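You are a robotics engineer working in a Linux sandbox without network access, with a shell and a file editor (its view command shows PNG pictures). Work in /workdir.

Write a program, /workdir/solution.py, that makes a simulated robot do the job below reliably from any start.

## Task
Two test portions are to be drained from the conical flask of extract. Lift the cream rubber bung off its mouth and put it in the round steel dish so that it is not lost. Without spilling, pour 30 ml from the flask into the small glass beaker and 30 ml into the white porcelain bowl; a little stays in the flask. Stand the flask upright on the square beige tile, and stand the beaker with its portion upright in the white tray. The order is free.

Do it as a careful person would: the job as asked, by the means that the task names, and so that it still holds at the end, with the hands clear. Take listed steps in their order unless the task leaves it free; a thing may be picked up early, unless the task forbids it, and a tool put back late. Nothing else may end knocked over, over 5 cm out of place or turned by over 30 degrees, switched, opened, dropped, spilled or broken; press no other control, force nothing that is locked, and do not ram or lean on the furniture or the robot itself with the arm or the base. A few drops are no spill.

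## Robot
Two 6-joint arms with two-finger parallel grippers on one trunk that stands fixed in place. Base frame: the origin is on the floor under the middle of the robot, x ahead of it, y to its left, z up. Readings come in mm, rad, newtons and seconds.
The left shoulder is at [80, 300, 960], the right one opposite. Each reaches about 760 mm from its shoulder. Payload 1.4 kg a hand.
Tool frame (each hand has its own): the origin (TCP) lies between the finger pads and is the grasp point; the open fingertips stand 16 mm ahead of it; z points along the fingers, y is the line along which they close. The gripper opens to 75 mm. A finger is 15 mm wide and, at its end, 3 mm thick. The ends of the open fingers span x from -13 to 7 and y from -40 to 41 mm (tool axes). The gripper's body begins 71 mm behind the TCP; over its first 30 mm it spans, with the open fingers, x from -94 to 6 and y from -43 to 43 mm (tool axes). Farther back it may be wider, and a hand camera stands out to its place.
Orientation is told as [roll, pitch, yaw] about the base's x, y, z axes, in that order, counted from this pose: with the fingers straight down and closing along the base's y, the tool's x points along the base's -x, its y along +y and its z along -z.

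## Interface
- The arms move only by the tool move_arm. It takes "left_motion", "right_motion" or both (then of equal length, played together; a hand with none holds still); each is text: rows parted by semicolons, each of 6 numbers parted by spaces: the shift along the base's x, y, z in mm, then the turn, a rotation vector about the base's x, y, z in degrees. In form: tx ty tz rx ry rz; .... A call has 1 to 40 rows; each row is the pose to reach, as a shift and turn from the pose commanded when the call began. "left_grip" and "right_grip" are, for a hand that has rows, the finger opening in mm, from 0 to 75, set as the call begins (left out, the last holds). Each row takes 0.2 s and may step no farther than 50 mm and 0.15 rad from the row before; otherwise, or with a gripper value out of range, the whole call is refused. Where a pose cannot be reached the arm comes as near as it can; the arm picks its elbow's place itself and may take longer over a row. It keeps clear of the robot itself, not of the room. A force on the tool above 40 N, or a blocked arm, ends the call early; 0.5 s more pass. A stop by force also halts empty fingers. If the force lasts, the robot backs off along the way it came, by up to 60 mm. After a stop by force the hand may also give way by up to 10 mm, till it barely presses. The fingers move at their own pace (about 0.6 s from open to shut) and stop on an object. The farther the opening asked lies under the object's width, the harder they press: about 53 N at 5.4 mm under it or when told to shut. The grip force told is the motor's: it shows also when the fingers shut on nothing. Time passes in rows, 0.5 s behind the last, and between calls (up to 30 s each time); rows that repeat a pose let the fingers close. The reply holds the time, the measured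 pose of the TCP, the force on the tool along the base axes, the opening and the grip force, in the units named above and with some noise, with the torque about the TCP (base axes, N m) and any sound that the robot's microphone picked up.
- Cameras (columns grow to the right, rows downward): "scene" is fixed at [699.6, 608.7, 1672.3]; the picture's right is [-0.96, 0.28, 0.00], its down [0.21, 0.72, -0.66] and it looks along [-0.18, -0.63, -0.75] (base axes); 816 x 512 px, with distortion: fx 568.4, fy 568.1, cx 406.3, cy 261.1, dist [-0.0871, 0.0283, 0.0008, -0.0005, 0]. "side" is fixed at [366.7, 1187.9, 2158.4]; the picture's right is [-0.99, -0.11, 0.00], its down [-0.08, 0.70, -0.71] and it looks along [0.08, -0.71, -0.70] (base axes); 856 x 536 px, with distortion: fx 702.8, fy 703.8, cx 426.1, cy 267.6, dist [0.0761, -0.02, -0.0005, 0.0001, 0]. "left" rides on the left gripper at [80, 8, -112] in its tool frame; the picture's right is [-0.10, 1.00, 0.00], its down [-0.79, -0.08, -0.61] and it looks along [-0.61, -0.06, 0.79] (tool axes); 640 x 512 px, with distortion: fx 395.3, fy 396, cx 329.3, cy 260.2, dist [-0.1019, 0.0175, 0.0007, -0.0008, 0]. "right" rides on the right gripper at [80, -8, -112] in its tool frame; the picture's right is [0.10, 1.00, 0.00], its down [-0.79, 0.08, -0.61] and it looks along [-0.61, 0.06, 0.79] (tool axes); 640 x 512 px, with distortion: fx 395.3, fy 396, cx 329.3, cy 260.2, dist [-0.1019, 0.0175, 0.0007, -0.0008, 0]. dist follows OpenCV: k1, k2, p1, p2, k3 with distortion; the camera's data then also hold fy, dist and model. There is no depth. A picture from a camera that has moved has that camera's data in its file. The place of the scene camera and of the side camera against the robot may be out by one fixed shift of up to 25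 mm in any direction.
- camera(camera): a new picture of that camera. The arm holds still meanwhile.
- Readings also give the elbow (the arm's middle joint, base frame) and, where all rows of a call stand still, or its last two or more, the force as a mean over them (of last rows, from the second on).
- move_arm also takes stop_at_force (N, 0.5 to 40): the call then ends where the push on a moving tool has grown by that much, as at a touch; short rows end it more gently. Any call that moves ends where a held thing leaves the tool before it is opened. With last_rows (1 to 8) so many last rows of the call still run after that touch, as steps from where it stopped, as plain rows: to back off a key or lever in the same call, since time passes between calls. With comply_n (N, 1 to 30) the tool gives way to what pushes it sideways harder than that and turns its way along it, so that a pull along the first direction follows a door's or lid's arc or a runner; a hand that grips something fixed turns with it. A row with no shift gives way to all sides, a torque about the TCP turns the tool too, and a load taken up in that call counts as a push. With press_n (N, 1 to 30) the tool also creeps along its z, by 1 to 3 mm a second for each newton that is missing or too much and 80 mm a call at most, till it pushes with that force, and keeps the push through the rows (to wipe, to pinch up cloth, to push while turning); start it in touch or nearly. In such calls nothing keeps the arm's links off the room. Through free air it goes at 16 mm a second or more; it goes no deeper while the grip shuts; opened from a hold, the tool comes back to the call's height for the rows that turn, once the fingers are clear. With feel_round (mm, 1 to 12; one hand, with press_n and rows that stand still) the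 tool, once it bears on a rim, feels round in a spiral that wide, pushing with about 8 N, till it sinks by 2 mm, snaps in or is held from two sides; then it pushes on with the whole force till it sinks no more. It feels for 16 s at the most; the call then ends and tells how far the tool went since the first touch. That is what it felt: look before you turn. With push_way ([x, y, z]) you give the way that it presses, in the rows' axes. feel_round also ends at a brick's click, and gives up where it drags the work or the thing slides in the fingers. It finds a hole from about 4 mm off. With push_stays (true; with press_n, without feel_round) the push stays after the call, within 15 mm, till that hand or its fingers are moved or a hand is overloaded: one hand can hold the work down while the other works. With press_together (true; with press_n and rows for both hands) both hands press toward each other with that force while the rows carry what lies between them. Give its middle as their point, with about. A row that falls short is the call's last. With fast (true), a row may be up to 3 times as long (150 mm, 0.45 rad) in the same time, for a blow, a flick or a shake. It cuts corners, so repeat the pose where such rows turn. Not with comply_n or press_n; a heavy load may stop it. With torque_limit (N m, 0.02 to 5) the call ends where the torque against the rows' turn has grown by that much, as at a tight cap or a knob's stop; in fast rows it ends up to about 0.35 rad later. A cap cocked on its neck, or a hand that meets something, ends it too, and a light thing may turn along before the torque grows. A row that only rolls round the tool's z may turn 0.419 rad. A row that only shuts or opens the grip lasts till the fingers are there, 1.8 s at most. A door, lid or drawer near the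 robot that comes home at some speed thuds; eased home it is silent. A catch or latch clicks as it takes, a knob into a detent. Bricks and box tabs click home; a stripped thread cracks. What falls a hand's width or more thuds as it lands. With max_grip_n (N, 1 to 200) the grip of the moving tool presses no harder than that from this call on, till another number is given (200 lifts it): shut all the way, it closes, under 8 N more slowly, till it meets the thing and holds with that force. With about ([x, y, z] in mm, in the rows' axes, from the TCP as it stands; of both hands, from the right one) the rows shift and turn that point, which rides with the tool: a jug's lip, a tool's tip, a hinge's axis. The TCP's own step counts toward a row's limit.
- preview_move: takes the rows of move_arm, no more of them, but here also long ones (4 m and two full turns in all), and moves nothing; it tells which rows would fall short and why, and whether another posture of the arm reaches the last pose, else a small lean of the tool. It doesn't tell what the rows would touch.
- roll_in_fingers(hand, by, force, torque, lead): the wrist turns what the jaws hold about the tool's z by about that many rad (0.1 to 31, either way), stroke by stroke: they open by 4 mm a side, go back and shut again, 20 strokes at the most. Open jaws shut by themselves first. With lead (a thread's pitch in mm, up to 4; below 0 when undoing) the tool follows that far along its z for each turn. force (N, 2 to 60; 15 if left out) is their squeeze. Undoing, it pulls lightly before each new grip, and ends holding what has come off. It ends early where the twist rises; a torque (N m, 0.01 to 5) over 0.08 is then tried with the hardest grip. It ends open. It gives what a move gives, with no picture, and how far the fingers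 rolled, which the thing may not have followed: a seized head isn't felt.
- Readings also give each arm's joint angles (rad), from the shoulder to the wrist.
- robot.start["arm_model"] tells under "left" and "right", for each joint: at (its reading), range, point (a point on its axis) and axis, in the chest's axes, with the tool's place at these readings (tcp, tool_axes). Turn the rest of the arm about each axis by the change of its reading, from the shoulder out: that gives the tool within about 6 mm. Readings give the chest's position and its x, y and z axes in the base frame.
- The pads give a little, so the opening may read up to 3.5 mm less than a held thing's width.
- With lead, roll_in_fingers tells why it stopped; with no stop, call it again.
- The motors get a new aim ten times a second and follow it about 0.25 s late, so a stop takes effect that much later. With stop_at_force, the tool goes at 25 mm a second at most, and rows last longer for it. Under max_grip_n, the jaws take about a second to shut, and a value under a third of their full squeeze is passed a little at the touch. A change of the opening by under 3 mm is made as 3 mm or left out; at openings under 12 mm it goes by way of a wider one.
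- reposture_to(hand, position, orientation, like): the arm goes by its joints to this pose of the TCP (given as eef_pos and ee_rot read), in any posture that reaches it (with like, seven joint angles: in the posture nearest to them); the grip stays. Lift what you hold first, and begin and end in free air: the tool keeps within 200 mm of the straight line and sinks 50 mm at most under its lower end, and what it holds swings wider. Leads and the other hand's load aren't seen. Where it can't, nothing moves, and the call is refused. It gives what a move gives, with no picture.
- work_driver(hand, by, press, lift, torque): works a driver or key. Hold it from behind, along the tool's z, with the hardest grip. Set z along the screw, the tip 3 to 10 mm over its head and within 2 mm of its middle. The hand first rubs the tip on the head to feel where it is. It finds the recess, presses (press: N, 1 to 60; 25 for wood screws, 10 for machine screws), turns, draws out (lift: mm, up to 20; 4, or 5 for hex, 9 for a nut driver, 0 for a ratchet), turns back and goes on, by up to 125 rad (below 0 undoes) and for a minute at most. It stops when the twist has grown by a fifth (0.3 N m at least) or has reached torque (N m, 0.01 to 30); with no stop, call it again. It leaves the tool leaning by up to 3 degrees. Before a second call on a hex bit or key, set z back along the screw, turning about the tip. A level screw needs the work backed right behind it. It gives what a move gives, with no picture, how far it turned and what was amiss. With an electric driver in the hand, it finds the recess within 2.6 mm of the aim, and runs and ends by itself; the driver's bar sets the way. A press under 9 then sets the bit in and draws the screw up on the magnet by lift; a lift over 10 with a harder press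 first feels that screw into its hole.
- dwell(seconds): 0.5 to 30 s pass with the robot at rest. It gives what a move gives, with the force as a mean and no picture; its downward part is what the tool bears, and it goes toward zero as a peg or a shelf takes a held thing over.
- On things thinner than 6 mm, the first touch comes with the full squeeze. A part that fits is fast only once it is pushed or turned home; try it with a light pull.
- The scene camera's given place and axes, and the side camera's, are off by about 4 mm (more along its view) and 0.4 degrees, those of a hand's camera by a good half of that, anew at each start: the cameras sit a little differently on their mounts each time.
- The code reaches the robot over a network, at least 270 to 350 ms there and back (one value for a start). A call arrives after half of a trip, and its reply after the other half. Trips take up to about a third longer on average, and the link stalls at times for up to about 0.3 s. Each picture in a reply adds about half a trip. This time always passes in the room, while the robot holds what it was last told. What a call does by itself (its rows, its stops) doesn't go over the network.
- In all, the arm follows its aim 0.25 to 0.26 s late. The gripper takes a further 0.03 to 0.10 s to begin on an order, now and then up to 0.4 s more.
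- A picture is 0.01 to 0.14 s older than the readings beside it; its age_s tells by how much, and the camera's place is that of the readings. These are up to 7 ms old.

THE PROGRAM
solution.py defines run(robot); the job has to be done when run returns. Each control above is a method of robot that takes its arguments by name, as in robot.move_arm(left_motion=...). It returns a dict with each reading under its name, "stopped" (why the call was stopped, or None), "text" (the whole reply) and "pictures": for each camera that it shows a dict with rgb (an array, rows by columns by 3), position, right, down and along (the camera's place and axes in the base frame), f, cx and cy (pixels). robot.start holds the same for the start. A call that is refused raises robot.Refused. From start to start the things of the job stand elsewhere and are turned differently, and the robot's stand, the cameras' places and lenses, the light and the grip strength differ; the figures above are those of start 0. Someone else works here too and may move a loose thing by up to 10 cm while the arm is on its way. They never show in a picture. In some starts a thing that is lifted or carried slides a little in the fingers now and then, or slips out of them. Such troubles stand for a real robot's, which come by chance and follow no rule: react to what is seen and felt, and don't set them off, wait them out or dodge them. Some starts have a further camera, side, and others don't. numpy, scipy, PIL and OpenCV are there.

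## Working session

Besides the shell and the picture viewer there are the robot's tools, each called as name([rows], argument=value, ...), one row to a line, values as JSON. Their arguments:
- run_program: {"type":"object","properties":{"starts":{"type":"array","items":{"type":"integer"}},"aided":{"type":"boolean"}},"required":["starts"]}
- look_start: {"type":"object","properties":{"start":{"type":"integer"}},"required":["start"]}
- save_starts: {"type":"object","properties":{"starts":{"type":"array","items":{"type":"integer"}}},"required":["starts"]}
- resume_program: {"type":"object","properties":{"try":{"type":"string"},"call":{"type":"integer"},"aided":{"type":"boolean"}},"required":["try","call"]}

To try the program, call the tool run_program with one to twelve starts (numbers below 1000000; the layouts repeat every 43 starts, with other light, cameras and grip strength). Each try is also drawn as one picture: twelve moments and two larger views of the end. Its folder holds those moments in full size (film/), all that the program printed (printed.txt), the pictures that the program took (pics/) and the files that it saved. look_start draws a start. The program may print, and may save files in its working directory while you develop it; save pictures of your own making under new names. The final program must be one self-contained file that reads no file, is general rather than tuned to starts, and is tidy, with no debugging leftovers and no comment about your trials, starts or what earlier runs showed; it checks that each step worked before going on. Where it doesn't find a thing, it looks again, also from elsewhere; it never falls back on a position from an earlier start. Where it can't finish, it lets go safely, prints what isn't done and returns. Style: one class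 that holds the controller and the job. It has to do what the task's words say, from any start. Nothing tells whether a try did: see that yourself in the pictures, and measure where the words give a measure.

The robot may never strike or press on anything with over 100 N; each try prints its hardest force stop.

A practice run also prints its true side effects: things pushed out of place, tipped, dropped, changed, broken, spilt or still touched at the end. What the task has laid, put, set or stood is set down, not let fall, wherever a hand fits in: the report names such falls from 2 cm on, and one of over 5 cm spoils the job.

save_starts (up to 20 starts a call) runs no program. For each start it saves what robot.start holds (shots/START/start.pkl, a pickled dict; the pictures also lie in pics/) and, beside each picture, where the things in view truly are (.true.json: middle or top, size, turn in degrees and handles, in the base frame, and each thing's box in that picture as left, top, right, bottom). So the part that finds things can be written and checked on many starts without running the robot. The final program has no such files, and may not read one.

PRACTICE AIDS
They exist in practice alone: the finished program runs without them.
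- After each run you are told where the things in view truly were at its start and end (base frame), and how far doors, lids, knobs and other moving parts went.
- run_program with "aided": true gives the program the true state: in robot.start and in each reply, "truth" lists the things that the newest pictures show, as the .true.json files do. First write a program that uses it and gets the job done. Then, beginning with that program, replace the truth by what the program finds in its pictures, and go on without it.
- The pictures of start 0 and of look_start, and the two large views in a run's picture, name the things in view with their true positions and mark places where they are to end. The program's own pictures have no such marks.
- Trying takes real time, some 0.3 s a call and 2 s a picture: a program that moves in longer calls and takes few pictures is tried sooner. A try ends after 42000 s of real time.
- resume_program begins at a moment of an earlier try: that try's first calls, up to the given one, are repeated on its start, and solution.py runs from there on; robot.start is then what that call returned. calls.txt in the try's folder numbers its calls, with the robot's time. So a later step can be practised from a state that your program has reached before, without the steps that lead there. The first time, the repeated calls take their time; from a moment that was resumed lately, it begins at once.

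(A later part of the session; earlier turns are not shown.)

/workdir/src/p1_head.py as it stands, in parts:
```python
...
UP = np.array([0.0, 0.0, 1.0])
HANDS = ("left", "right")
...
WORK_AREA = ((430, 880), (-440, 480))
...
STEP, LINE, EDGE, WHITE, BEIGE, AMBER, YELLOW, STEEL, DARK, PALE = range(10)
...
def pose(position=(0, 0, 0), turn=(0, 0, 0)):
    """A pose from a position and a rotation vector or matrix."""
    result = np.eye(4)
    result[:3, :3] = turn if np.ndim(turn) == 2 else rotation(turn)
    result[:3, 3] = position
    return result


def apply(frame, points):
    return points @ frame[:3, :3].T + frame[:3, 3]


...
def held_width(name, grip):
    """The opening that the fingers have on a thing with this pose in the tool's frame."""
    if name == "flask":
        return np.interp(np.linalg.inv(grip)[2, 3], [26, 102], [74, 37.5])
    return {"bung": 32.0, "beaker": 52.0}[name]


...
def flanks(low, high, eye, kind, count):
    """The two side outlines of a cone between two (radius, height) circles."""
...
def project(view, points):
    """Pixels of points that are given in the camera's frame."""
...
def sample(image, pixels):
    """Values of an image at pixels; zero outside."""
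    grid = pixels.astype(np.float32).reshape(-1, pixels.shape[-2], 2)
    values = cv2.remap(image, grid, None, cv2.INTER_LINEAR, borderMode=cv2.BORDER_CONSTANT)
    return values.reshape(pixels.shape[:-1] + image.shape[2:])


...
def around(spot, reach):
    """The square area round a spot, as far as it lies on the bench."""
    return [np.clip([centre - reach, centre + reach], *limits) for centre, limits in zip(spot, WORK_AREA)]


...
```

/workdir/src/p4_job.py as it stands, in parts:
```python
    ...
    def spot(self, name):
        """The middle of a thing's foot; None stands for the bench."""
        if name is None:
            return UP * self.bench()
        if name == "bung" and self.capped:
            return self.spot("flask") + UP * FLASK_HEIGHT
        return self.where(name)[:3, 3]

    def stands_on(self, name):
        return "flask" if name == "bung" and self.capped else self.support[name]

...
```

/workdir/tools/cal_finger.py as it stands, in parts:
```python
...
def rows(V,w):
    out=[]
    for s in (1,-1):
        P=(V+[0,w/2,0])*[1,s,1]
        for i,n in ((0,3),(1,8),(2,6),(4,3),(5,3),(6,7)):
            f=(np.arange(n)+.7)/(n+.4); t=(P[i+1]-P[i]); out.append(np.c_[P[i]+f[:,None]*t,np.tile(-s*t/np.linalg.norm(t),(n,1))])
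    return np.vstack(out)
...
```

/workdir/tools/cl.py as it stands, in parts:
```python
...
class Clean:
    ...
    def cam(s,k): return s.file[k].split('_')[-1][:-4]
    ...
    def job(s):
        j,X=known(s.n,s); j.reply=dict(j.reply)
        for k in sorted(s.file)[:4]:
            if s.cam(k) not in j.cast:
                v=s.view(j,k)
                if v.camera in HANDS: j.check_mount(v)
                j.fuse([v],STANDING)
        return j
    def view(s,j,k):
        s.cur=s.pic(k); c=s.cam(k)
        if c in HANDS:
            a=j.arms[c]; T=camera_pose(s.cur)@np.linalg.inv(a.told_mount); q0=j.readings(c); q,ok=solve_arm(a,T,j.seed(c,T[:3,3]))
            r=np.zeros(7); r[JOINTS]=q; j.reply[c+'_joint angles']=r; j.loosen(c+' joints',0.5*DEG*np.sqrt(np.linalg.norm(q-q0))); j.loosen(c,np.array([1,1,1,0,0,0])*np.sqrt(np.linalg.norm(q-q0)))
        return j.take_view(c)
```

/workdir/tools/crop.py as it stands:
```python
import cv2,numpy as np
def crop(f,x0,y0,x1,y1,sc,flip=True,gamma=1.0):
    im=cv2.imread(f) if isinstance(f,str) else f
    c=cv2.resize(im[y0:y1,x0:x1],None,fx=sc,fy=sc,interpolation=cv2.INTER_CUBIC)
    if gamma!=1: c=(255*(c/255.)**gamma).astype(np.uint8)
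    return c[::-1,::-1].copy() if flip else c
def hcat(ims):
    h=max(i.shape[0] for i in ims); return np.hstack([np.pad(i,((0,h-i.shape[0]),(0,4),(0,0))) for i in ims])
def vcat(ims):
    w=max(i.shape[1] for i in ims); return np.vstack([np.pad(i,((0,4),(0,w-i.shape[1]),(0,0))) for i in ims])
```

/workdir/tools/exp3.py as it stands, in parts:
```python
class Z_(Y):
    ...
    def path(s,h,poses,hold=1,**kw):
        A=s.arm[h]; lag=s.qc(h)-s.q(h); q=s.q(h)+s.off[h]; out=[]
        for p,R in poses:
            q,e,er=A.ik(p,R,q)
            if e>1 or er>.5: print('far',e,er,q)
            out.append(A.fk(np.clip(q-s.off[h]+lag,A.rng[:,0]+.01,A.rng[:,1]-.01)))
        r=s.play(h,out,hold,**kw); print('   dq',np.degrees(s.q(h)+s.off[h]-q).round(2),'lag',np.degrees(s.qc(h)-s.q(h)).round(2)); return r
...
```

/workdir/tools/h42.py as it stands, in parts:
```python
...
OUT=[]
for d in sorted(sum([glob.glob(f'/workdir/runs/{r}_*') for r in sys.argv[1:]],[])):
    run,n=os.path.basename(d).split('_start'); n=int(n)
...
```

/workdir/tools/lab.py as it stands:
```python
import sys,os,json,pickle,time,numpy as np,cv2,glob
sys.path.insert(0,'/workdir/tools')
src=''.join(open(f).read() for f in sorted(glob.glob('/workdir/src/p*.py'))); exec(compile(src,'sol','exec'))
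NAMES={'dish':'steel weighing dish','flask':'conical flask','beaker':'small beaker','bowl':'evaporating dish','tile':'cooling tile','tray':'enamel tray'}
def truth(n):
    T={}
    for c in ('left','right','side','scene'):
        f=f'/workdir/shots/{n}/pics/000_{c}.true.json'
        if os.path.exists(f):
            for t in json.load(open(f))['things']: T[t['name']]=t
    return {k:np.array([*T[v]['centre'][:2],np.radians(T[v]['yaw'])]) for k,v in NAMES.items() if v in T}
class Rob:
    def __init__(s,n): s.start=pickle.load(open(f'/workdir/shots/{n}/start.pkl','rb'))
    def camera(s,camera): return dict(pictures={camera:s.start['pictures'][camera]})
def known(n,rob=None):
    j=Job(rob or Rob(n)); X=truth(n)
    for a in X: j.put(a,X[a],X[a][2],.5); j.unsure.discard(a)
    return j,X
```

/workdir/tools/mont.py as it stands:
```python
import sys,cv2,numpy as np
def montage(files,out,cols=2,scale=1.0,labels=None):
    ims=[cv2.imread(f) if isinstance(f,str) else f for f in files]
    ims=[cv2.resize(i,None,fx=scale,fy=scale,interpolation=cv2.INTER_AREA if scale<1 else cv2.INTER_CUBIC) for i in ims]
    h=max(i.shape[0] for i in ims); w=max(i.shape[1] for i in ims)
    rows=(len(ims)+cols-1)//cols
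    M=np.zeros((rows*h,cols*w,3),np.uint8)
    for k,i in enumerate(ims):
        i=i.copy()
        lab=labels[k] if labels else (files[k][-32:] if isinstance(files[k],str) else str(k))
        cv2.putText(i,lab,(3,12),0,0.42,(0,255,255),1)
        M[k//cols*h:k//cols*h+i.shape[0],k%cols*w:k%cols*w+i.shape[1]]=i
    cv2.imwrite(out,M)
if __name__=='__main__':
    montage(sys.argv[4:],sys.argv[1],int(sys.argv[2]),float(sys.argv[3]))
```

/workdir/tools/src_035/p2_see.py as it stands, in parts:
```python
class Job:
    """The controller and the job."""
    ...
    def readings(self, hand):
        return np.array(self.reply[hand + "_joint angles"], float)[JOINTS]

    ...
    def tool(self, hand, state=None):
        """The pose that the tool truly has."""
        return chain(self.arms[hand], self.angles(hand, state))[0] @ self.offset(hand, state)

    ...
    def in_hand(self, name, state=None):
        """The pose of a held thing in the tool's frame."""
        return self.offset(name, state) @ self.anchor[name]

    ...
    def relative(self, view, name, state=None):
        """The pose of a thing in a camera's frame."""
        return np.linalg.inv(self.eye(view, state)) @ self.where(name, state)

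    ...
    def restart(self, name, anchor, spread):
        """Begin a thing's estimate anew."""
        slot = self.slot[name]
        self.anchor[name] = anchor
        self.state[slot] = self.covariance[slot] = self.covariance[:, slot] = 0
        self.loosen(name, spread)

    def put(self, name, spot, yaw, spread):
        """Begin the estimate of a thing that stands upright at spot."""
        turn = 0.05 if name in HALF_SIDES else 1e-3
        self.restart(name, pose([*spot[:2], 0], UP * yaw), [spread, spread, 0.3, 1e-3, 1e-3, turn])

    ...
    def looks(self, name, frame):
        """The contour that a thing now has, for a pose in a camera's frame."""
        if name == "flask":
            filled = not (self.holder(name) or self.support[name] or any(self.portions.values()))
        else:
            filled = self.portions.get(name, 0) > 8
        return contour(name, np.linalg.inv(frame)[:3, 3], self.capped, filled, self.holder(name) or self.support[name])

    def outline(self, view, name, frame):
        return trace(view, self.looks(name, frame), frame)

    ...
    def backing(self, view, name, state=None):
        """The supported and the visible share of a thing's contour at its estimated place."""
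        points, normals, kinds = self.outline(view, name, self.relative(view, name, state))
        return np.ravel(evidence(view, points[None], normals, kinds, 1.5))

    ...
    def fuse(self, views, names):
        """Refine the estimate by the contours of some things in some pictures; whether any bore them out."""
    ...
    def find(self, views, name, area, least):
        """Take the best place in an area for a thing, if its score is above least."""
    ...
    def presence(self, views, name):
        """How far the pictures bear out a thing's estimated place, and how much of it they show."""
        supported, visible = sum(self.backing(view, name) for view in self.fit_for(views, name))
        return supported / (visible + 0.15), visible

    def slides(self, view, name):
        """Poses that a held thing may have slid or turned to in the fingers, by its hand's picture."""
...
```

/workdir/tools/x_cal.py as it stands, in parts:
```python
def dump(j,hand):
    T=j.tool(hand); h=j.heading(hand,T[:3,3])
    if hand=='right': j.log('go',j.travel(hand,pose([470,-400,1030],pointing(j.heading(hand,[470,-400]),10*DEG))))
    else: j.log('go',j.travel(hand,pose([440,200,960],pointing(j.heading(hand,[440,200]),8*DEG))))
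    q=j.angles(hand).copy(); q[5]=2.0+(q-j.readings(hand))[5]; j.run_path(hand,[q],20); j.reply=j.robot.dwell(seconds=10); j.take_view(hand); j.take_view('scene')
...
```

View /workdir/view/a.png

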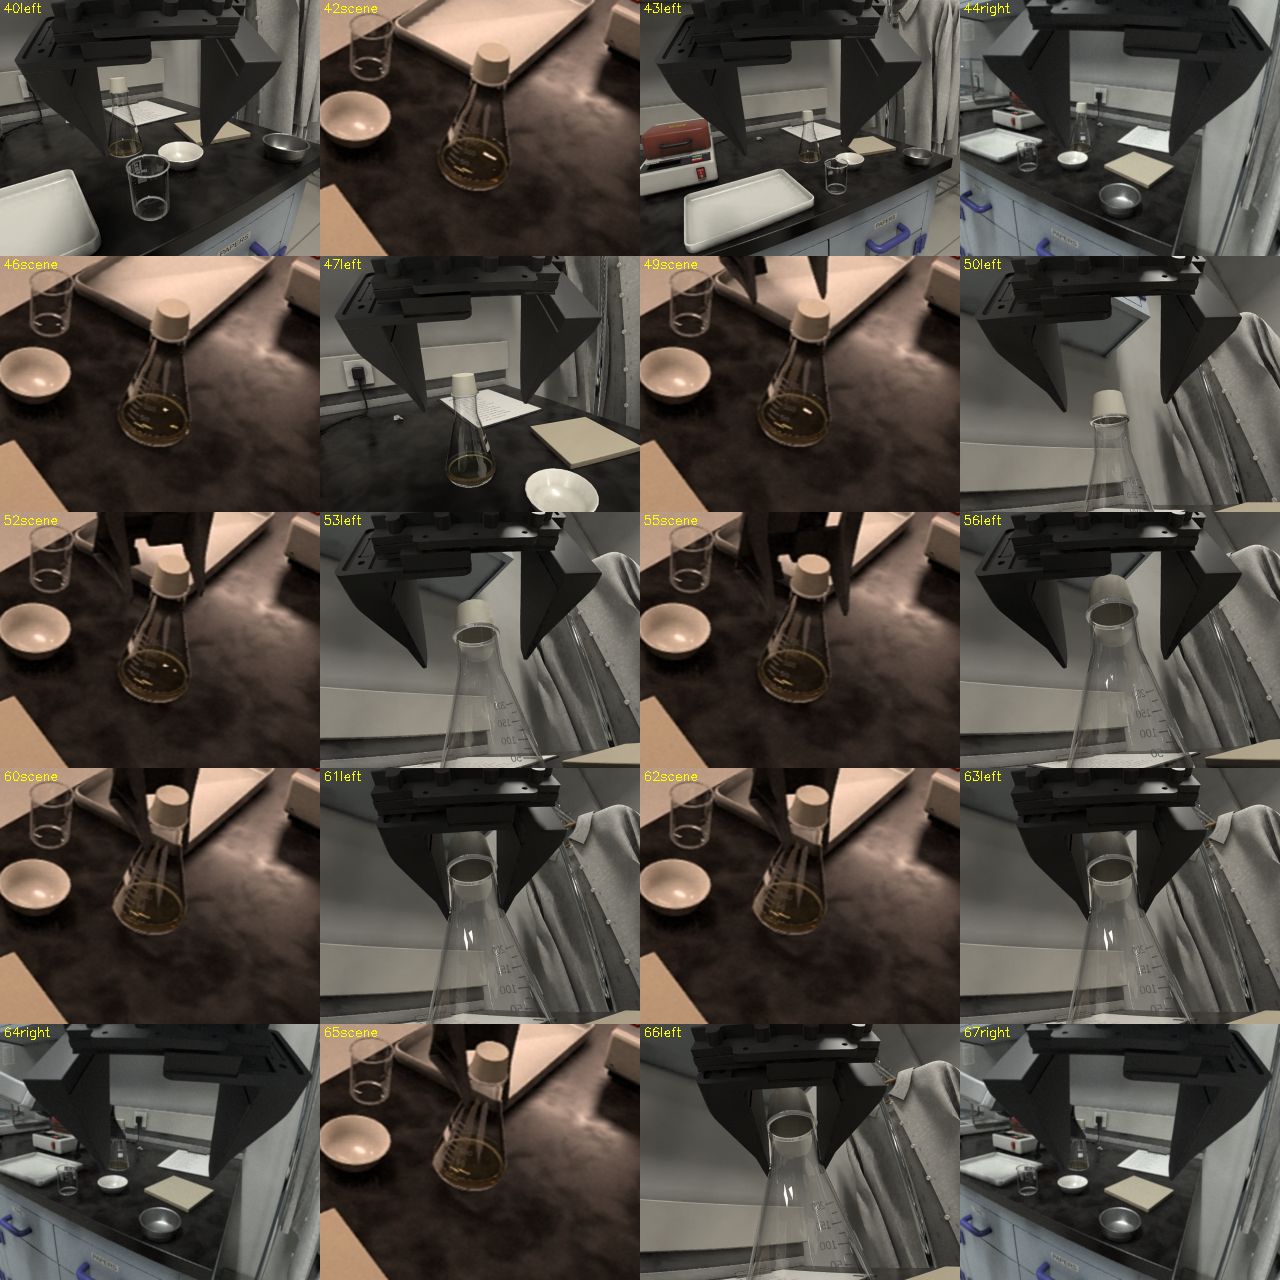

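```bash
cd /workdir/tools && sed -n '/^def ring/,/^def evidence/p' ../src/p1_head.py; sed -n '/^def held_width/,/^def [a-z_]*(.*NOPE/p' ../src/p1_head.py | head -40
```

```text
def ring(radius, height, kind, count=40):
    """Rows of point, tangent and kind along a level circle."""
    angle = (np.arange(count) + 0.5) * 2 * np.pi / count
    cos, sin, one = np.cos(angle), np.sin(angle), np.ones(count)
    return np.c_[radius * cos, radius * sin, height * one, -sin, cos, 0 * one, kind * one]


def flanks(low, high, eye, kind, count):
    """The two side outlines of a cone between two (radius, height) circles."""
    radius, height = np.linspace(low, high, count).T
    taper = (high[0] - low[0]) / (high[1] - low[1])
    spread = np.arccos(np.clip((low[0] - taper * (low[1] - eye[2])) / np.hypot(*eye[:2]), -1, 1))
    rows = []
    for side in (1, -1):
        angle = np.arctan2(eye[1], eye[0]) + side * spread
        out = np.array([np.cos(angle), np.sin(angle)])
        rows.append(np.c_[np.outer(radius, out), height,
                          np.tile([*(side * taper * out), side, kind], (count, 1))])
    return np.vstack(rows)


def rectangle(half_sides, height, corner, kind, count):
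    """Rows along the sides of a level rectangle, short of its corners."""
    rows = []
    for k in range(4):
        out, along = rotation(UP * k * np.pi / 2).T[:2]
        reach = half_sides[1 - k % 2] - corner
        points = out * half_sides[k % 2] + np.outer(np.linspace(-reach, reach, count), along)
        rows.append(np.c_[points + UP * height, np.tile([*along, kind], (count, 1))])
    return np.vstack(rows)


def blob(centre, eye, circles):
    """Rows along circles (radius, kind) that face the eye, for a thing that may lie any way up."""
    sight = eye - centre
    turn = rotation(UP * np.arctan2(sight[1], sight[0])) @ rotation([0, np.arctan2(np.hypot(*sight[:2]), sight[2]), 0])
    rows = np.vstack([ring(radius, 0, kind, 16) for radius, kind in circles])
    return np.c_[rows[:, :3] @ turn.T + centre, rows[:, 3:6] @ turn.T, rows[:, 6]]


def facing(rows, eye):
    """For each row of a level contour, the cosine between its outward side and the eye."""
    towards = eye[:2] - rows[:, :2]
    return (rows[:, 4] * towards[:, 0] - rows[:, 3] * towards[:, 1]) / np.hypot(*towards.T)


def contour(name, eye, capped=False, filled=False, support=None):
    """The contours and tints that a thing shows to an eye, both in the thing's own frame."""
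    if name == "tray":
        return np.vstack([rectangle(HALF_SIDES[name], 21, 22, STEP, 10), rectangle((108, 68), 12, 10, WHITE, 4),
                          rectangle((152, 112), 10, 30, DARK, 3)])
    if name == "tile":
        rows = rectangle(HALF_SIDES[name], 12, 6, STEP, 10)
        rows[facing(rows, eye) > 0, 2] = 0.8
        return np.vstack([rows, rectangle((60, 60), 12, 10, BEIGE, 5)])
    if name == "bowl":
        return np.vstack([ring(41.9, 32.5, STEP), ring(34, 32, WHITE, 20)])
    if name == "dish":
        return np.vstack([ring(42, 33.8, STEP), ring(39.5, 34, STEEL, 16), ring(22, 34, STEEL, 12),
                          ring(54, 22, DARK, 12)])
    if name == "bung" and support is None:
        return blob(UP * 15, eye, [(19, STEP), (7, PALE), (32, DARK)])
    if name == "bung" and support == "dish":
        return np.vstack([ring(15.8, BUNG_HEIGHT, STEP, 24), ring(8, BUNG_HEIGHT, PALE, 4)])
    if name == "bung":
        top, foot = ring(15.8, BUNG_HEIGHT, EDGE, 20), ring(18.8, 0, EDGE, 16)
        return np.vstack([top[(facing(top, eye) < 0) == (eye[2] > BUNG_HEIGHT)], foot[facing(foot, eye) > 0],
                          flanks((18.6, 3), (16.2, 23), eye, EDGE, 6), blob(UP * 13, eye, [(10, PALE)])])
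    if name == "beaker" and support == "tray":
        sides = flanks((25.8, 6), (25.8, 60), eye, STEP, 12) * [1, 1, 1, -1, -1, -1, 1]
        return np.vstack([sides, ring(27, 70.9, EDGE, 12)])
    if name == "beaker":
        rim, sides = ring(26.3, 70.9, LINE, 28), flanks((25.8, 10), (25.8, 62), eye, EDGE, 7)
        base, foot, extract = ring(22.5, 1.5, LINE, 32), ring(24.5, 0.5, EDGE, 48), ring(24, 8, YELLOW, 28)
        if not filled:
            return np.vstack([rim, base, sides] if np.hypot(*eye[:2]) < 170 else [rim, base])
        if support in HANDS:
            return np.vstack([rim[::2], sides, foot[facing(foot, eye) > 0.3]])
        return np.vstack([rim, sides, base[facing(base, eye) > 0.3], extract[facing(extract, eye) > 0.6]])
    base, extract = ring(36.9, 1.8, LINE), ring(37, 8, AMBER, 36)
    parts = [base[facing(base, eye) > 0.3], flanks((37.5, 22), (21.5, 90), eye, EDGE, 5 if filled else 10)]
    if filled:
        parts.append(extract[facing(extract, eye) > -0.1])
    if not capped:
        return np.vstack(parts + [ring(18.3, 136.8, LINE, 24)])
    top = ring(15.8, 164, EDGE, 20)
    skyline = (facing(top, eye) < 0) == (eye[2] > 164)
    return np.vstack(parts + [top[skyline], flanks((18.6, 142), (16.3, 161), eye, EDGE, 5), ring(9, 154, WHITE, 10)])


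def finger_contour(opening):
    """The edges of both dark fingers, in the tool's frame."""
    rows = []
    for side in (1, -1):
        for edge in FINGER_EDGES:
            corners = (edge + [0, opening / 2, 0]) * [1, side, 1]
            for start, end in zip(corners, corners[1:]):
                count = int(np.linalg.norm(end - start) / 4) + 1
                points = np.linspace(start, end, count + 2)[1:-1]
                rows.append(np.c_[points, np.tile([*(side * (start - end) / 30), STEP], (count, 1))])
    return np.vstack(rows)


def tints(brightness, yellowness):
    """For each pixel, how well it has each tint, from the log of its share of white and its colour."""
    bright, yellow = (brightness + 0.75) / 0.25, (yellowness - 0.075) / 0.03
    maps = [np.minimum(bright, 1 - yellow), np.minimum(bright, yellow),
            np.minimum((-0.5 - brightness) / 0.25, (yellowness - 0.05) / 0.06), (yellowness - 0.03) / 0.05,
            np.minimum.reduce([(brightness + 1.4) / 0.25, (-0.2 - brightness) / 0.2, -yellow]),
            (-0.9 - brightness) / 0.3, np.minimum((brightness + 1.3) / 0.3, 2 - yellow)]
    return [np.clip(tint, -0.5, 1) for tint in maps]


def project(view, points):
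    """Pixels of points that are given in the camera's frame."""
    depth = np.maximum(points[..., 2], 1e-3)
    x, y = np.clip(points[..., 0] / depth, -3, 3), np.clip(points[..., 1] / depth, -3, 3)
    k1, k2, p1, p2 = view.distortion[:4]
    square = np.minimum(x * x + y * y, 1.5)
    radial = 1 + square * (k1 + k2 * square)
    return np.stack([(x * radial + 2 * p1 * x * y + p2 * (square + 2 * x * x)) * view.focal[0] + view.centre[0],
                     (y * radial + 2 * p2 * x * y + p1 * (square + 2 * y * y)) * view.focal[1] + view.centre[1]], -1)


def sample(image, pixels):
    """Values of an image at pixels; zero outside."""
    grid = pixels.astype(np.float32).reshape(-1, pixels.shape[-2], 2)
    values = cv2.remap(image, grid, None, cv2.INTER_LINEAR, borderMode=cv2.BORDER_CONSTANT)
    return values.reshape(pixels.shape[:-1] + image.shape[2:])


def trace(view, rows, frame):
    """Contour rows as a view has them: points in the camera's frame, outward normals and kinds."""
    points = apply(frame, rows[:, :3])
    tangent = project(view, points + 0.1 * rows[:, 3:6] @ frame[:3, :3].T) - project(view, points)
    tangent /= np.linalg.norm(tangent, axis=1)[:, None] + 1e-9
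    return points, np.c_[-tangent[:, 1], tangent[:, 0]], rows[:, 6].astype(int)


def evidence(view, points, normals, kinds, slack):
def held_width(name, grip):
    """The opening that the fingers have on a thing with this pose in the tool's frame."""
    if name == "flask":
        return np.interp(np.linalg.inv(grip)[2, 3], [26, 102], [74, 37.5])
    return {"bung": 32.0, "beaker": 52.0}[name]


def well_gripped(name, grip, width, on_flask):
    """Whether the fingers' opening fits a thing; too wide for the bung, they have caught the flask's lip."""
    return -9 < width - held_width(name, grip) < (3 if on_flask else 12 if name == "bung" else 9)


def firm(grip):
    """Whether a thing with this pose in the tool's frame lies between the pads, not just the fingertips."""
    return np.linalg.inv(grip)[0, 3] > -9.8


def slippage(before, after):
    """How far a thing has moved in the fingers between two grips; one is as far as it may."""
    change = gap(np.linalg.inv(after), np.linalg.inv(before))
    return max(np.linalg.norm(change[:3]) / 13, np.linalg.norm(change[3:]) / (11 * DEG))


def finger_points(opening, side):
    return (FINGER + [0, opening / 2, 0]) * [1, side, 1]


def hand_balls(opening):
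    """Balls (x, y, z, radius) that cover the hand, in the tool's frame."""
    corners = np.vstack([finger_points(opening, side) for side in (1, -1)])
    return np.vstack([np.c_[corners, np.ones(len(corners))], HAND_BALLS])


def link_balls(points):
    """Balls that cover the links between the joints."""
    share = np.linspace(0, 1, 6)[:, None]
    centres = np.vstack([points[i] + share * (points[i + 1] - points[i]) for i in range(1, 5)])
    return np.c_[centres, np.full(len(centres), 42.0)]
```

```bash
cd /workdir/tools && grep -l "follow_held\|slides" *.py | grep -v solution; for f in $(grep -l "follow_held" *.py | grep -v solution | tail -3); do echo "## $f"; cat $f; done
```

```text
c5.py
h35.py
q12.py
q13.py
q14.py
q15.py
## q13.py
from rec import *
import lab
from v2 import true_at
G=Job.looks.__globals__; old=G['contour']
def variant(k):
    def f(name,eye,capped=False,filled=False,support=None):
        if name=='beaker' and support in HANDS and k:
            rim=ring(26.3,70.9,LINE,28); base=ring((23.5,24.5,24.5)[k-1],(0.3,1.0,1.0)[k-1],EDGE,32); base=base[facing(base,eye)>0.3]
            if k==3: base=base*[1,1,1,-1,-1,-1,0]
            return np.vstack([rim,base,flanks((25.8,10),(25.8,62),eye,EDGE,7)])
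        return old(name,eye,capped,filled,support)
    return f
for r in sys.argv[1:]:
    R=Run(r); S=R.snaps
    for i,x in enumerate(S):
        if x['camera']=='scene' and x['job']['arms']['left'].held=='beaker':
            j=R.job(i)
            if footprint_distance('tray',j.where('tray'),j.spot('beaker'))<0: continue
            out=[]
            for k in (0,2):
                G['contour']=variant(k)
                for dz in (0,16):
                    j=R.job(i); V=[j.take_view(c) for c in j.fixed+['left']]
                    j.anchor['beaker']=j.anchor['beaker']@pose(UP*dz)
                    j.follow_held(V,'beaker'); e=apply(j.where('beaker'),UP*36)-true_at(R,i+len(V)-1,j,'beaker')
                    out.append('%.2f %s'%(j.presence(V,'beaker')[0],','.join('%d'%round(a) for a in e)))
                out.append('|')
            print(r[4:],i,*out,flush=True)
## q14.py
from rec import *
from v2 import true_at
import c5
G=Job.looks.__globals__; old=G['contour']
def variant(k):
    def f(name,eye,capped=False,filled=False,support=None):
        if name=='beaker' and support in HANDS and k and filled:
            rim=ring(26.3,70.9,LINE,(28,14,14)[k-1]); foot=ring(24.5,(1,1,.5)[k-1],EDGE,(32,48,48)[k-1]); ex=np.vstack([ring(24,h,YELLOW,16) for h in (5,13)])
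            return np.vstack([rim,foot[facing(foot,eye)>0.3],flanks((25.8,10),(25.8,62),eye,EDGE,7),ex[facing(ex,eye)>.6]])
        return old(name,eye,capped,filled,support)
    return f
if sys.argv[1]=='c':
    for k in range(4):
        G['contour']=variant(k)
        for a in ((42,197,203),(40,293,302),(17827,416,422)):
            R,j,V=c5.setup(*a,0); j.follow_held(V[-1:],'beaker'); print(k,a[0],c5.desc(j,j.in_hand('beaker')),'%.2f'%j.presence(V[-1:],'beaker')[0],end=' | ')
        print()
    sys.exit()
for r in sys.argv[1:]:
    R=Run(r); S=R.snaps
    for i,x in enumerate(S):
        if x['camera']=='scene' and x['job']['arms']['left'].held=='beaker' and x['job']['portions']['beaker']>8:
            out=[]; j=R.job(i); V=[j.take_view(c) for c in j.fixed+['left']]; T=true_at(R,i+len(V)-1,j,'beaker')
            for k in range(4):
                G['contour']=variant(k)
                for dz in (0,16):
                    j=R.job(i); j.anchor['beaker']=j.anchor['beaker']@pose(UP*dz)
                    j.follow_held(V,'beaker'); e=apply(j.where('beaker'),UP*36)-T
                    out.append('%.2f %2d,%2d'%(j.presence(V,'beaker')[0],np.linalg.norm(e),np.degrees(np.arccos(j.where('beaker')[2,2]))))
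                out.append('|')
            print(r[1:3],r[9:],i,'T' if footprint_distance('tray',j.where('tray'),j.spot('beaker'))<0 else ' ',*out,flush=True)
## q15.py
from rec import *
from v2 import true_at
import c5
G=Job.looks.__globals__; old=G['contour']
def variant(k):
    def f(name,eye,capped=False,filled=False,support=None):
        if name=='beaker' and support in HANDS and k and filled:
            rim=ring(26.3,70.9,LINE,(14,18,14)[k-1]); foot=ring(24.5,(.5,.5,1)[k-1],EDGE,(48,40,48)[k-1]); ex=np.vstack([ring(24,h,YELLOW,16) for h in (5,13)])
            return np.vstack([rim,foot[facing(foot,eye)>0.3],flanks((25.8,10),(25.8,62),eye,EDGE,7)])
        return old(name,eye,capped,filled,support)
    return f
if sys.argv[1]=='c':
    for k in range(4):
        G['contour']=variant(k)
        for a in ((42,197,203),(40,293,302),(17827,416,422)):
            R,j,V=c5.setup(*a,0); j.follow_held(V[-1:],'beaker'); print(k,a[0],c5.desc(j,j.in_hand('beaker')),'%.2f'%j.presence(V[-1:],'beaker')[0],end=' | ')
        print()
    sys.exit()
for r in sys.argv[1:]:
    R=Run(r); S=R.snaps
    for i,x in enumerate(S):
        if x['camera']=='scene' and x['job']['arms']['left'].held=='beaker' and x['job']['portions']['beaker']>8:
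            out=[]; j=R.job(i); V=[j.take_view(c) for c in j.fixed+['left']]; T=true_at(R,i+len(V)-1,j,'beaker')
            for k in range(4):
                G['contour']=variant(k)
                for dz in (0,16):
                    j=R.job(i); j.anchor['beaker']=j.anchor['beaker']@pose(UP*dz)
                    j.follow_held(V,'beaker'); e=apply(j.where('beaker'),UP*36)-T
                    out.append('%.2f %2d,%2d'%(j.presence(V,'beaker')[0],np.linalg.norm(e),np.degrees(np.arccos(j.where('beaker')[2,2]))))
                out.append('|')
            print(r[1:3],r[9:],i,'T' if footprint_distance('tray',j.where('tray'),j.spot('beaker'))<0 else ' ',*out,flush=True)
```

```bash
cd /workdir/tools && export OMP_NUM_THREADS=1 OPENBLAS_NUM_THREADS=1 && cat > sq.py <<'EOF'
from cl import *
import re,copy
class Seq(Clean):
    def __init__(s,run,n,side=True):
        Clean.__init__(s,run,n); s.looks=[]; s.pat=''; k=0; s.side=side
        while k<len(s.calls):
            q=s.calls[k]; i=int(q[0])
            if q[3]=='camera' and s.cam(i)=='scene':
                g=[i]
                while i+1 in s.file and s.cam(i+1)!='scene': i+=1; g.append(i)
                cams=[s.cam(x) for x in g]; s.pat+='B' if 'left' in cams and 'right' in cams else 'L' if 'left' in cams else 'R'; s.looks.append(g); k+=len(g)
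            else: s.pat+={'move_arm':'.','dwell':'d','camera':'c'}[q[3]]; s.looks.append(None); k+=1
    def at(s,k): return next(i for i,g in enumerate(s.looks) if g and k in g)
    def views(s,j,i):
        g=[k for k in s.looks[i] if s.side or s.cam(k)!='side']
        for k in g:
            if s.cam(k) in HANDS: s.view(j,k)
        return [s.view(j,k) for k in g]
    def look(s,j,i):
        V=s.views(j,i); D={v.camera:v for v in V}; j.fixed=[c for c in D if c not in HANDS]
        j.take_view=lambda c:D[c]
        try: return j.look(*[c for c in D if c in HANDS])
        finally: del j.take_view
def take(j,hand,name):
    arm=j.arms[hand]; tool,spot,support=j.tool(hand),j.spot(name),j.stands_on(name)
    grip=np.linalg.inv(tool)@pose(spot,UP*np.arctan2(tool[1,2],tool[0,2])); grip[1,3]-=apply(grip,UP*np.linalg.inv(grip)[2,3])[1]
    arm.held,arm.grip,arm.origin=name,grip,(support,tool@grip); j.restart(name,grip,[1.5,.4,1.5,1e-3,.02,.01]); j.reply[hand+'_grip_width']=held_width(name,grip)-.5
def desc(g):
    t=np.linalg.inv(g); return 'h%.0f s%.0f d%.0f'%(t[2,3],-t[0,3],-np.degrees(np.arcsin(t[2,2])))
def draw(j,v,name,col=(0,255,0),im=None):
    im=v.rgb[...,::-1].copy() if im is None else im
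    pts,nr,kd=j.outline(v,name,j.relative(v,name)); px=project(v,pts)
    if v.camera in HANDS: im=im[::-1,::-1].copy(); q=np.array(im.shape[1::-1])-1-px
    else: c=px.mean(0); im=cv2.resize(cv2.getRectSubPix(im,(200,160),tuple(map(float,c))),(640,512),interpolation=cv2.INTER_CUBIC); q=(px-c)*3.2+[319.5,255.5]
    for p,cl in zip(q,sample(v.clear,px)): cv2.circle(im,(int(p[0]),int(p[1])),3,col if cl>.5 else (0,0,255),-1)
    return im
EOF
cat > h46.py <<'EOF'
from sq import *
c=Seq('037',10613); j=c.job(); j.put('beaker',[549,86],0,1); ims=[];labs=[]
for k in (42,46,49,52,55,60,62,65):
    if k==60: take(j,'left','flask'); print('grip',desc(j.in_hand('flask')))
    if k>=60:
        V=c.views(j,c.at(k)); print(' prior',[(v.camera,j.backing(v,'flask').round(2)) for v in V],[desc(g) for g in j.slides(V[1],'flask')])
        if k==60: ims+=[draw(j,v,'flask') for v in V[:2]]; labs+=['prior']*2
    V=c.look(j,c.at(k)); print(k,j.spot('flask').round(1),[(v.camera,j.backing(v,'flask').round(2)) for v in V],desc(j.in_hand('flask')) if k>=60 else '')
    if k in (49,55,60): ims+=[draw(j,v,'flask') for v in V[:2]]; labs+=[str(k)]*2
montage(ims,'/workdir/view/a.png',4,.5,labs)
EOF
python h46.py
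```

```text
42 [750.2  52.3 787.3] [('scene', array([0.67, 1.  ])), ('left', array([0.88, 1.  ])), ('right', array([0.53, 0.86]))] 
46 [750.2  52.5 788.1] [('scene', array([0.65, 1.  ])), ('left', array([0.81, 1.  ]))] 
49 [750.4  52.5 787.5] [('scene', array([0.57, 0.85])), ('left', array([0.37, 0.49]))] 
52 [750.4  52.5 787.6] [('scene', array([0.62, 0.88])), ('left', array([0.33, 0.53]))] 
55 [750.3  52.6 787.4] [('scene', array([0.58, 0.77])), ('left', array([0.26, 0.44]))] 
grip h110 s4 d10
 prior [('scene', array([0.25, 0.48])), ('left', array([0.17, 0.5 ]))] ['h148 s9 d22', 'h145 s11 d4', 'h145 s11 d-2', 'h148 s4 d-23']
60 [672.2 103.1 799.9] [('scene', array([0.15, 0.44])), ('left', array([0.39, 0.46]))] h147 s2 d-22
 prior [('scene', array([0.14, 0.42])), ('left', array([0.39, 0.46])), ('right', array([-0.02,  0.23]))] []
62 [673.6 102.3 798.4] [('scene', array([0.17, 0.43])), ('left', array([0.37, 0.46])), ('right', array([-0.03,  0.24]))] h147 s2 d-21
 prior [('scene', array([0.17, 0.42])), ('left', array([0.37, 0.46])), ('right', array([-0.02,  0.24]))] []
65 [672.1 103.6 799.7] [('scene', array([0.14, 0.42])), ('left', array([0.38, 0.46])), ('right', array([-0.03,  0.23]))] h147 s2 d-22
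```

View /workdir/view/a.png

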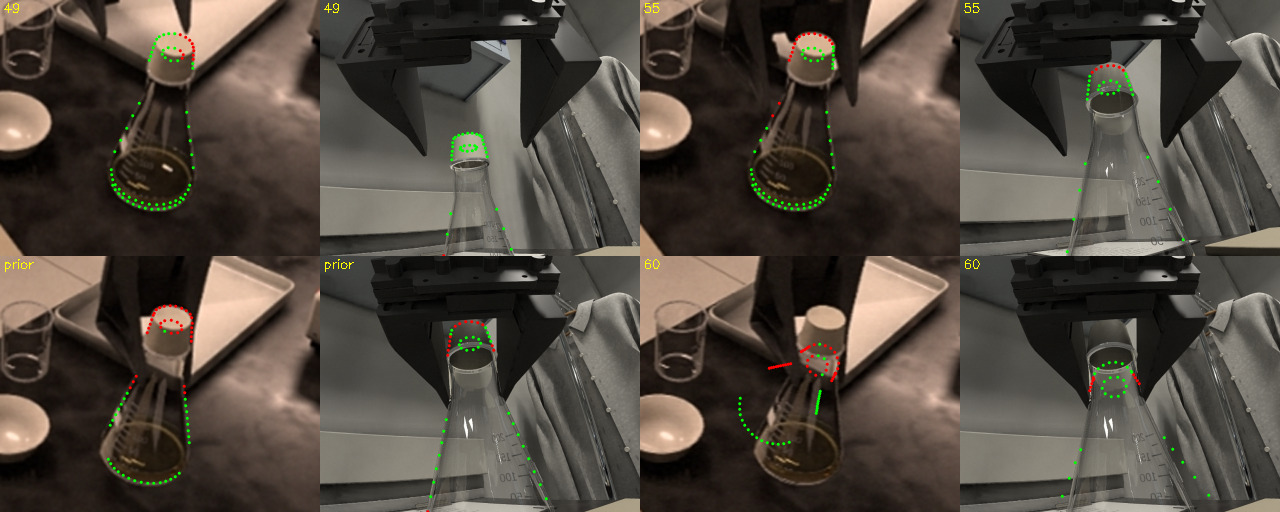

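```bash
cd /workdir/tools && export OMP_NUM_THREADS=1 OPENBLAS_NUM_THREADS=1 && cat > h47.py <<'EOF'
from sq import *
c=Seq('037',37299); j=c.job(); j.capped=False; ims=[];labs=[]
i0=c.pat.index('R.......R')+9
for i in range(i0,i0+62):
    if c.looks[i]:
        b=j.spot('flask'); V=c.look(j,i); print(c.looks[i],c.pat[i],j.spot('flask').round(1),'%.1f'%np.linalg.norm(b-j.spot('flask')),[(v.camera,j.backing(v,'flask').round(2).tolist()) for v in V],'%.2f'%j.presence(V,'flask')[0],j.tool('right')[:3,3].round(),j.readings('right').round(2))
        if len(ims)<8 and c.pat[i]=='R': ims+=[draw(j,v,'flask') for v in V[:2]]; labs+=[str(c.looks[i][0])]*2
montage(ims,'/workdir/view/a.png',4,.5,labs)
EOF
python h47.py; sed -n 44,66p ../runs/037_start37299/calls.txt | tr '\n' ';'
```

```text
[40, 41] R [676.5  31.5 788.1] 0.8 [('scene', [0.34, 0.6]), ('right', [0.89, 1.0])] 0.71 [536. -35. 980.] [0.54 0.54 1.25 0.56 1.6  0.02]
[43, 44] R [676.5  31.6 788.3] 0.2 [('scene', [0.06, 0.21]), ('right', [0.01, 0.46])] 0.09 [615.   5. 927.] [ 0.52  0.67  1.63 -0.51  1.59  0.  ]
[47, 48, 49] B [676.1  31.7 788.1] 0.4 [('scene', [0.77, 1.0]), ('left', [0.77, 0.97]), ('right', [0.54, 0.61])] 0.76 [ 340. -283. 1025.] [-0.03 -0.46  2.09  0.78  1.35 -0.31]
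[51, 52] R [676.2  31.7 787.9] 0.2 [('scene', [0.26, 0.32]), ('right', [0.89, 1.0])] 0.78 [541. -39. 979.] [0.53 0.54 1.24 0.56 1.6  0.02]
[54, 55] R [676.1  31.7 787.9] 0.1 [('scene', [0.06, 0.22]), ('right', [-0.0, 0.48])] 0.07 [599.  13. 921.] [ 0.52  0.67  1.63 -0.51  1.59  0.  ]
[58, 59, 60] B [676.   31.8 787.8] 0.1 [('scene', [0.77, 1.0]), ('left', [0.79, 0.97]), ('right', [0.55, 0.61])] 0.77 [ 341. -284. 1025.] [-0.03 -0.45  2.08  0.79  1.35 -0.32]
[62, 63] R [676.1  31.8 787.7] 0.2 [('scene', [0.31, 0.41]), ('right', [0.88, 1.0])] 0.77 [539. -39. 978.] [0.53 0.53 1.26 0.54 1.6  0.02]
[65, 66] R [676.1  31.8 787.8] 0.1 [('scene', [0.06, 0.23]), ('right', [-0.0, 0.48])] 0.06 [603.   5. 925.] [ 0.52  0.68  1.63 -0.51  1.59  0.  ]
[69, 70, 71] B [675.9  31.8 787.8] 0.2 [('scene', [0.77, 1.0]), ('left', [0.78, 0.97]), ('right', [0.52, 0.6])] 0.76 [ 344. -284. 1025.] [-0.04 -0.45  2.08  0.78  1.35 -0.32]
[73, 74] R [676.   31.9 787.7] 0.2 [('scene', [0.29, 0.35]), ('right', [0.89, 1.0])] 0.78 [540. -37. 978.] [0.53 0.54 1.25 0.55 1.6  0.02]
[76, 77] R [676.   31.8 787.8] 0.1 [('scene', [0.08, 0.26]), ('right', [0.03, 0.48])] 0.12 [601.   2. 926.] [ 0.52  0.68  1.63 -0.52  1.59  0.  ]
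[80, 81, 82] B [675.9  31.9 787.8] 0.2 [('scene', [0.77, 1.0]), ('left', [0.8, 0.97]), ('right', [0.52, 0.6])] 0.77 [ 343. -284. 1026.] [-0.04 -0.44  2.07  0.79  1.34 -0.32]
[84, 85] R [676.   31.9 787.7] 0.1 [('scene', [0.29, 0.35]), ('right', [0.88, 1.0])] 0.78 [540. -36. 978.] [0.53 0.54 1.25 0.55 1.6  0.02]
[87, 88] R [676.   32.  787.7] 0.1 [('scene', [0.2, 0.26]), ('right', [0.9, 1.0])] 0.78 [542. -33. 977.] [0.54 0.55 1.24 0.55 1.6  0.01]
[90, 91] R [676.   32.  787.8] 0.1 [('scene', [0.08, 0.26]), ('right', [0.06, 0.48])] 0.15 [596.   8. 925.] [ 0.52  0.68  1.62 -0.51  1.59 -0.  ]
[94, 95, 96] B [675.8  31.9 787.8] 0.2 [('scene', [0.77, 1.0]), ('left', [0.79, 0.97]), ('right', [0.55, 0.61])] 0.77 [ 344. -284. 1026.] [-0.04 -0.45  2.07  0.79  1.35 -0.33]
[98, 99] R [675.9  31.9 787.8] 0.1 [('scene', [0.28, 0.35]), ('right', [0.88, 1.0])] 0.77 [540. -37. 979.] [0.53 0.54 1.25 0.55 1.6  0.01]
[101, 102] R [675.9  31.9 787.9] 0.1 [('scene', [0.1, 0.28]), ('right', [0.08, 0.47])] 0.19 [597.   1. 927.] [ 0.52  0.68  1.63 -0.52  1.59 -0.  ]
[105, 106, 107] B [675.8  31.9 787.9] 0.1 [('scene', [0.77, 1.0]), ('left', [0.8, 0.97]), ('right', [0.53, 0.6])] 0.77 [ 346. -285. 1026.] [-0.04 -0.44  2.07  0.78  1.34 -0.33]
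[109, 110] R [675.9  31.9 787.8] 0.1 [('scene', [0.26, 0.32]), ('right', [0.87, 1.0])] 0.77 [541. -37. 977.] [0.53 0.54 1.25 0.55 1.6  0.01]
[112, 113] R [675.9  31.9 787.9] 0.1 [('scene', [0.1, 0.29]), ('right', [0.03, 0.46])] 0.14 [602.  -6. 932.] [ 0.52  0.68  1.63 -0.51  1.59 -0.  ]
[116, 117, 118] B [675.7  31.9 787.9] 0.2 [('scene', [0.78, 1.0]), ('left', [0.79, 0.97]), ('right', [0.53, 0.6])] 0.77 [ 346. -285. 1026.] [-0.05 -0.43  2.07  0.79  1.34 -0.33]
[120, 121] R [675.9  31.9 787.9] 0.1 [('scene', [0.25, 0.29]), ('right', [0.89, 1.0])] 0.79 [541. -38. 977.] [0.53 0.54 1.25 0.55 1.6  0.01]
[123, 124] R [675.9  31.9 788. ] 0.1 [('scene', [0.11, 0.29]), ('right', [0.02, 0.46])] 0.14 [600.  -6. 931.] [ 0.52  0.68  1.63 -0.51  1.58 -0.  ]
[127, 128, 129] B [675.7  31.9 787.9] 0.1 [('scene', [0.77, 1.0]), ('left', [0.79, 0.97]), ('right', [0.52, 0.6])] 0.77 [ 347. -284. 1026.] [-0.04 -0.43  2.07  0.78  1.34 -0.32]
[131, 132] R [675.8  31.9 787.9] 0.1 [('scene', [0.22, 0.26]), ('right', [0.88, 1.0])] 0.79 [541. -37. 979.] [0.53 0.54 1.25 0.55 1.6  0.01]
[134, 135] R [675.9  31.9 787.9] 0.0 [('scene', [0.18, 0.22]), ('right', [0.89, 1.0])] 0.79 [543. -33. 979.] [0.53 0.55 1.24 0.53 1.6  0.01]
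44 82.1 s camera;45 86.1 s move_arm;46 90.8 s move_arm;47 91.1 s camera;48 91.6 s camera;49 92.1 s camera;50 97.5 s move_arm;51 97.9 s camera;52 98.4 s camera;53 102.5 s move_arm;54 102.8 s camera;55 103.4 s camera;56 107.4 s move_arm;57 112.0 s move_arm;58 112.4 s camera;59 112.9 s camera;60 113.4 s camera;61 118.9 s move_arm;62 119.2 s camera;63 119.7 s camera;64 123.8 s move_arm;65 124.1 s camera;66 124.7 s camera;
```

View /workdir/view/a.png

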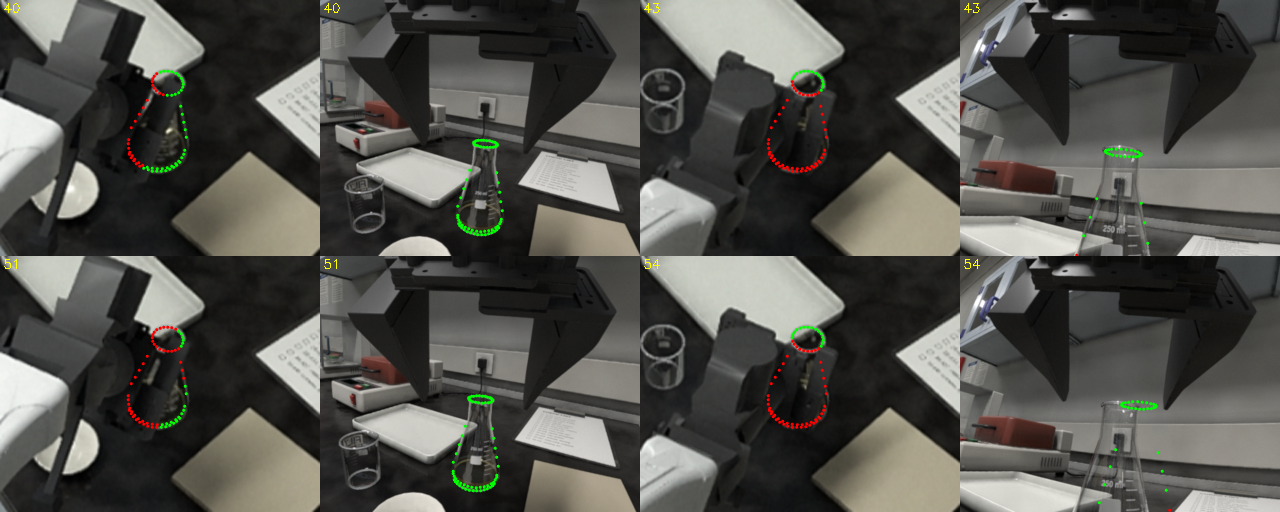

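```bash
cd /workdir/tools && export OMP_NUM_THREADS=1 OPENBLAS_NUM_THREADS=1 && cat > h48.py <<'EOF'
# collect every approach to flask/bung: job state after the inspecting look
from sq import *
OUT=[]
for d in sorted(sum([glob.glob(f'/workdir/runs/{r}_*') for r in sys.argv[1:]],[])):
    run,n=os.path.basename(d).split('_start'); n=int(n); c=Seq(run,n); j=c.job(); capped=True
    for m in re.finditer(r'([RL])\.\1\.\1\.\1\.{3,8}\1',c.pat):
        i=m.start(); hand='right' if m[1]=='R' else 'left'
        k=copy.copy(j); k.reply=dict(j.reply); k.covariance=j.covariance.copy(); c.views(k,i+6); T=k.tool(hand); h=T[2,3]-788
        if h<80: 
            j.unsure.add('beaker'); continue
        name='bung' if h>132 else 'flask'; j.capped=capped
        j.portions['beaker']=30*('d' in c.pat[:i]); V=c.views(j,i)
        for v in V: j.fuse([v],['tray','tile','bowl','dish'])
        j.unsure.add('flask'); ok=j.find(V,'flask',around(T[:3,3],45),.3)
        for v in V: j.fuse([v],['flask'])
        if 'beaker' in j.unsure and j.find(V,'beaker',WORK_AREA,.4):
            for v in V: j.fuse([v],['beaker'])
        OUT.append(dict(run=run,n=n,i=i,end=m.end()-1,hand=hand,name=name,capped=capped,job=copy.deepcopy({a:({x:y for x,y in b.items() if x!='pictures'} if a=='reply' else b) for a,b in j.__dict__.items() if a!='robot'})))
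        if not ok: print('not found',run,n,i)
        if name=='bung': capped=False
pickle.dump(OUT,open('/workdir/view/appr%s.pkl'%sys.argv[1],'wb')); print(len(OUT))
EOF
time (python h48.py 029 031 &  python h48.py 033 035 037; wait)
cat > ap.py <<'EOF'
from sq import *
A=sum([pickle.load(open('/workdir/view/appr%s.pkl'%r,'rb')) for r in ('029','033')],[])
def load(a,side=True):
    c=Seq(a['run'],a['n'],side); j=Job.__new__(Job); j.__dict__.update(copy.deepcopy(a['job'])); j.robot=c; return c,j
G=Job.looks.__globals__
EOF
cat > h49.py <<'EOF'
from ap import *
ims=[];labs=[]
L=[a for a in A if a['name']=='flask']; L=[a for a in L if not a['capped']][::14]+[a for a in L if a['capped']][::4]
print(len(L))
for a in L[:8]:
    c,j=load(a)
    for m in (2,4,6):
        V=c.look(j,a['i']+m); v=V[-1]; px=project(v,apply(j.relative(v,'flask'),UP*105))
        im=v.rgb[...,::-1].copy(); rows=np.vstack([flanks((18.7,104),(18.7,130),np.linalg.inv(j.relative(v,'flask'))[:3,3],EDGE,3),flanks((37.5,22),(21.5,90),np.linalg.inv(j.relative(v,'flask'))[:3,3],EDGE,5)])
        for p in project(v,apply(j.relative(v,'flask'),rows[:,:3])): cv2.circle(im,(int(round(p[0])),int(round(p[1]))),1,(0,255,0),-1)
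        ims.append(cv2.getRectSubPix(im,(212,250),tuple(map(float,px.round())))[::-1,::-1].copy()); labs.append('%d %.2f/%.2f'%(a['n'],*j.backing(v,'flask')))
montage(ims,'/workdir/view/a.png',6,1,labs)
EOF
python h49.py
```

```text
not found 029 50021 139
57
not found 033 88352 150
68
8
real	1m4.522s
user	1m54.423s
sys	0m1.427s
```

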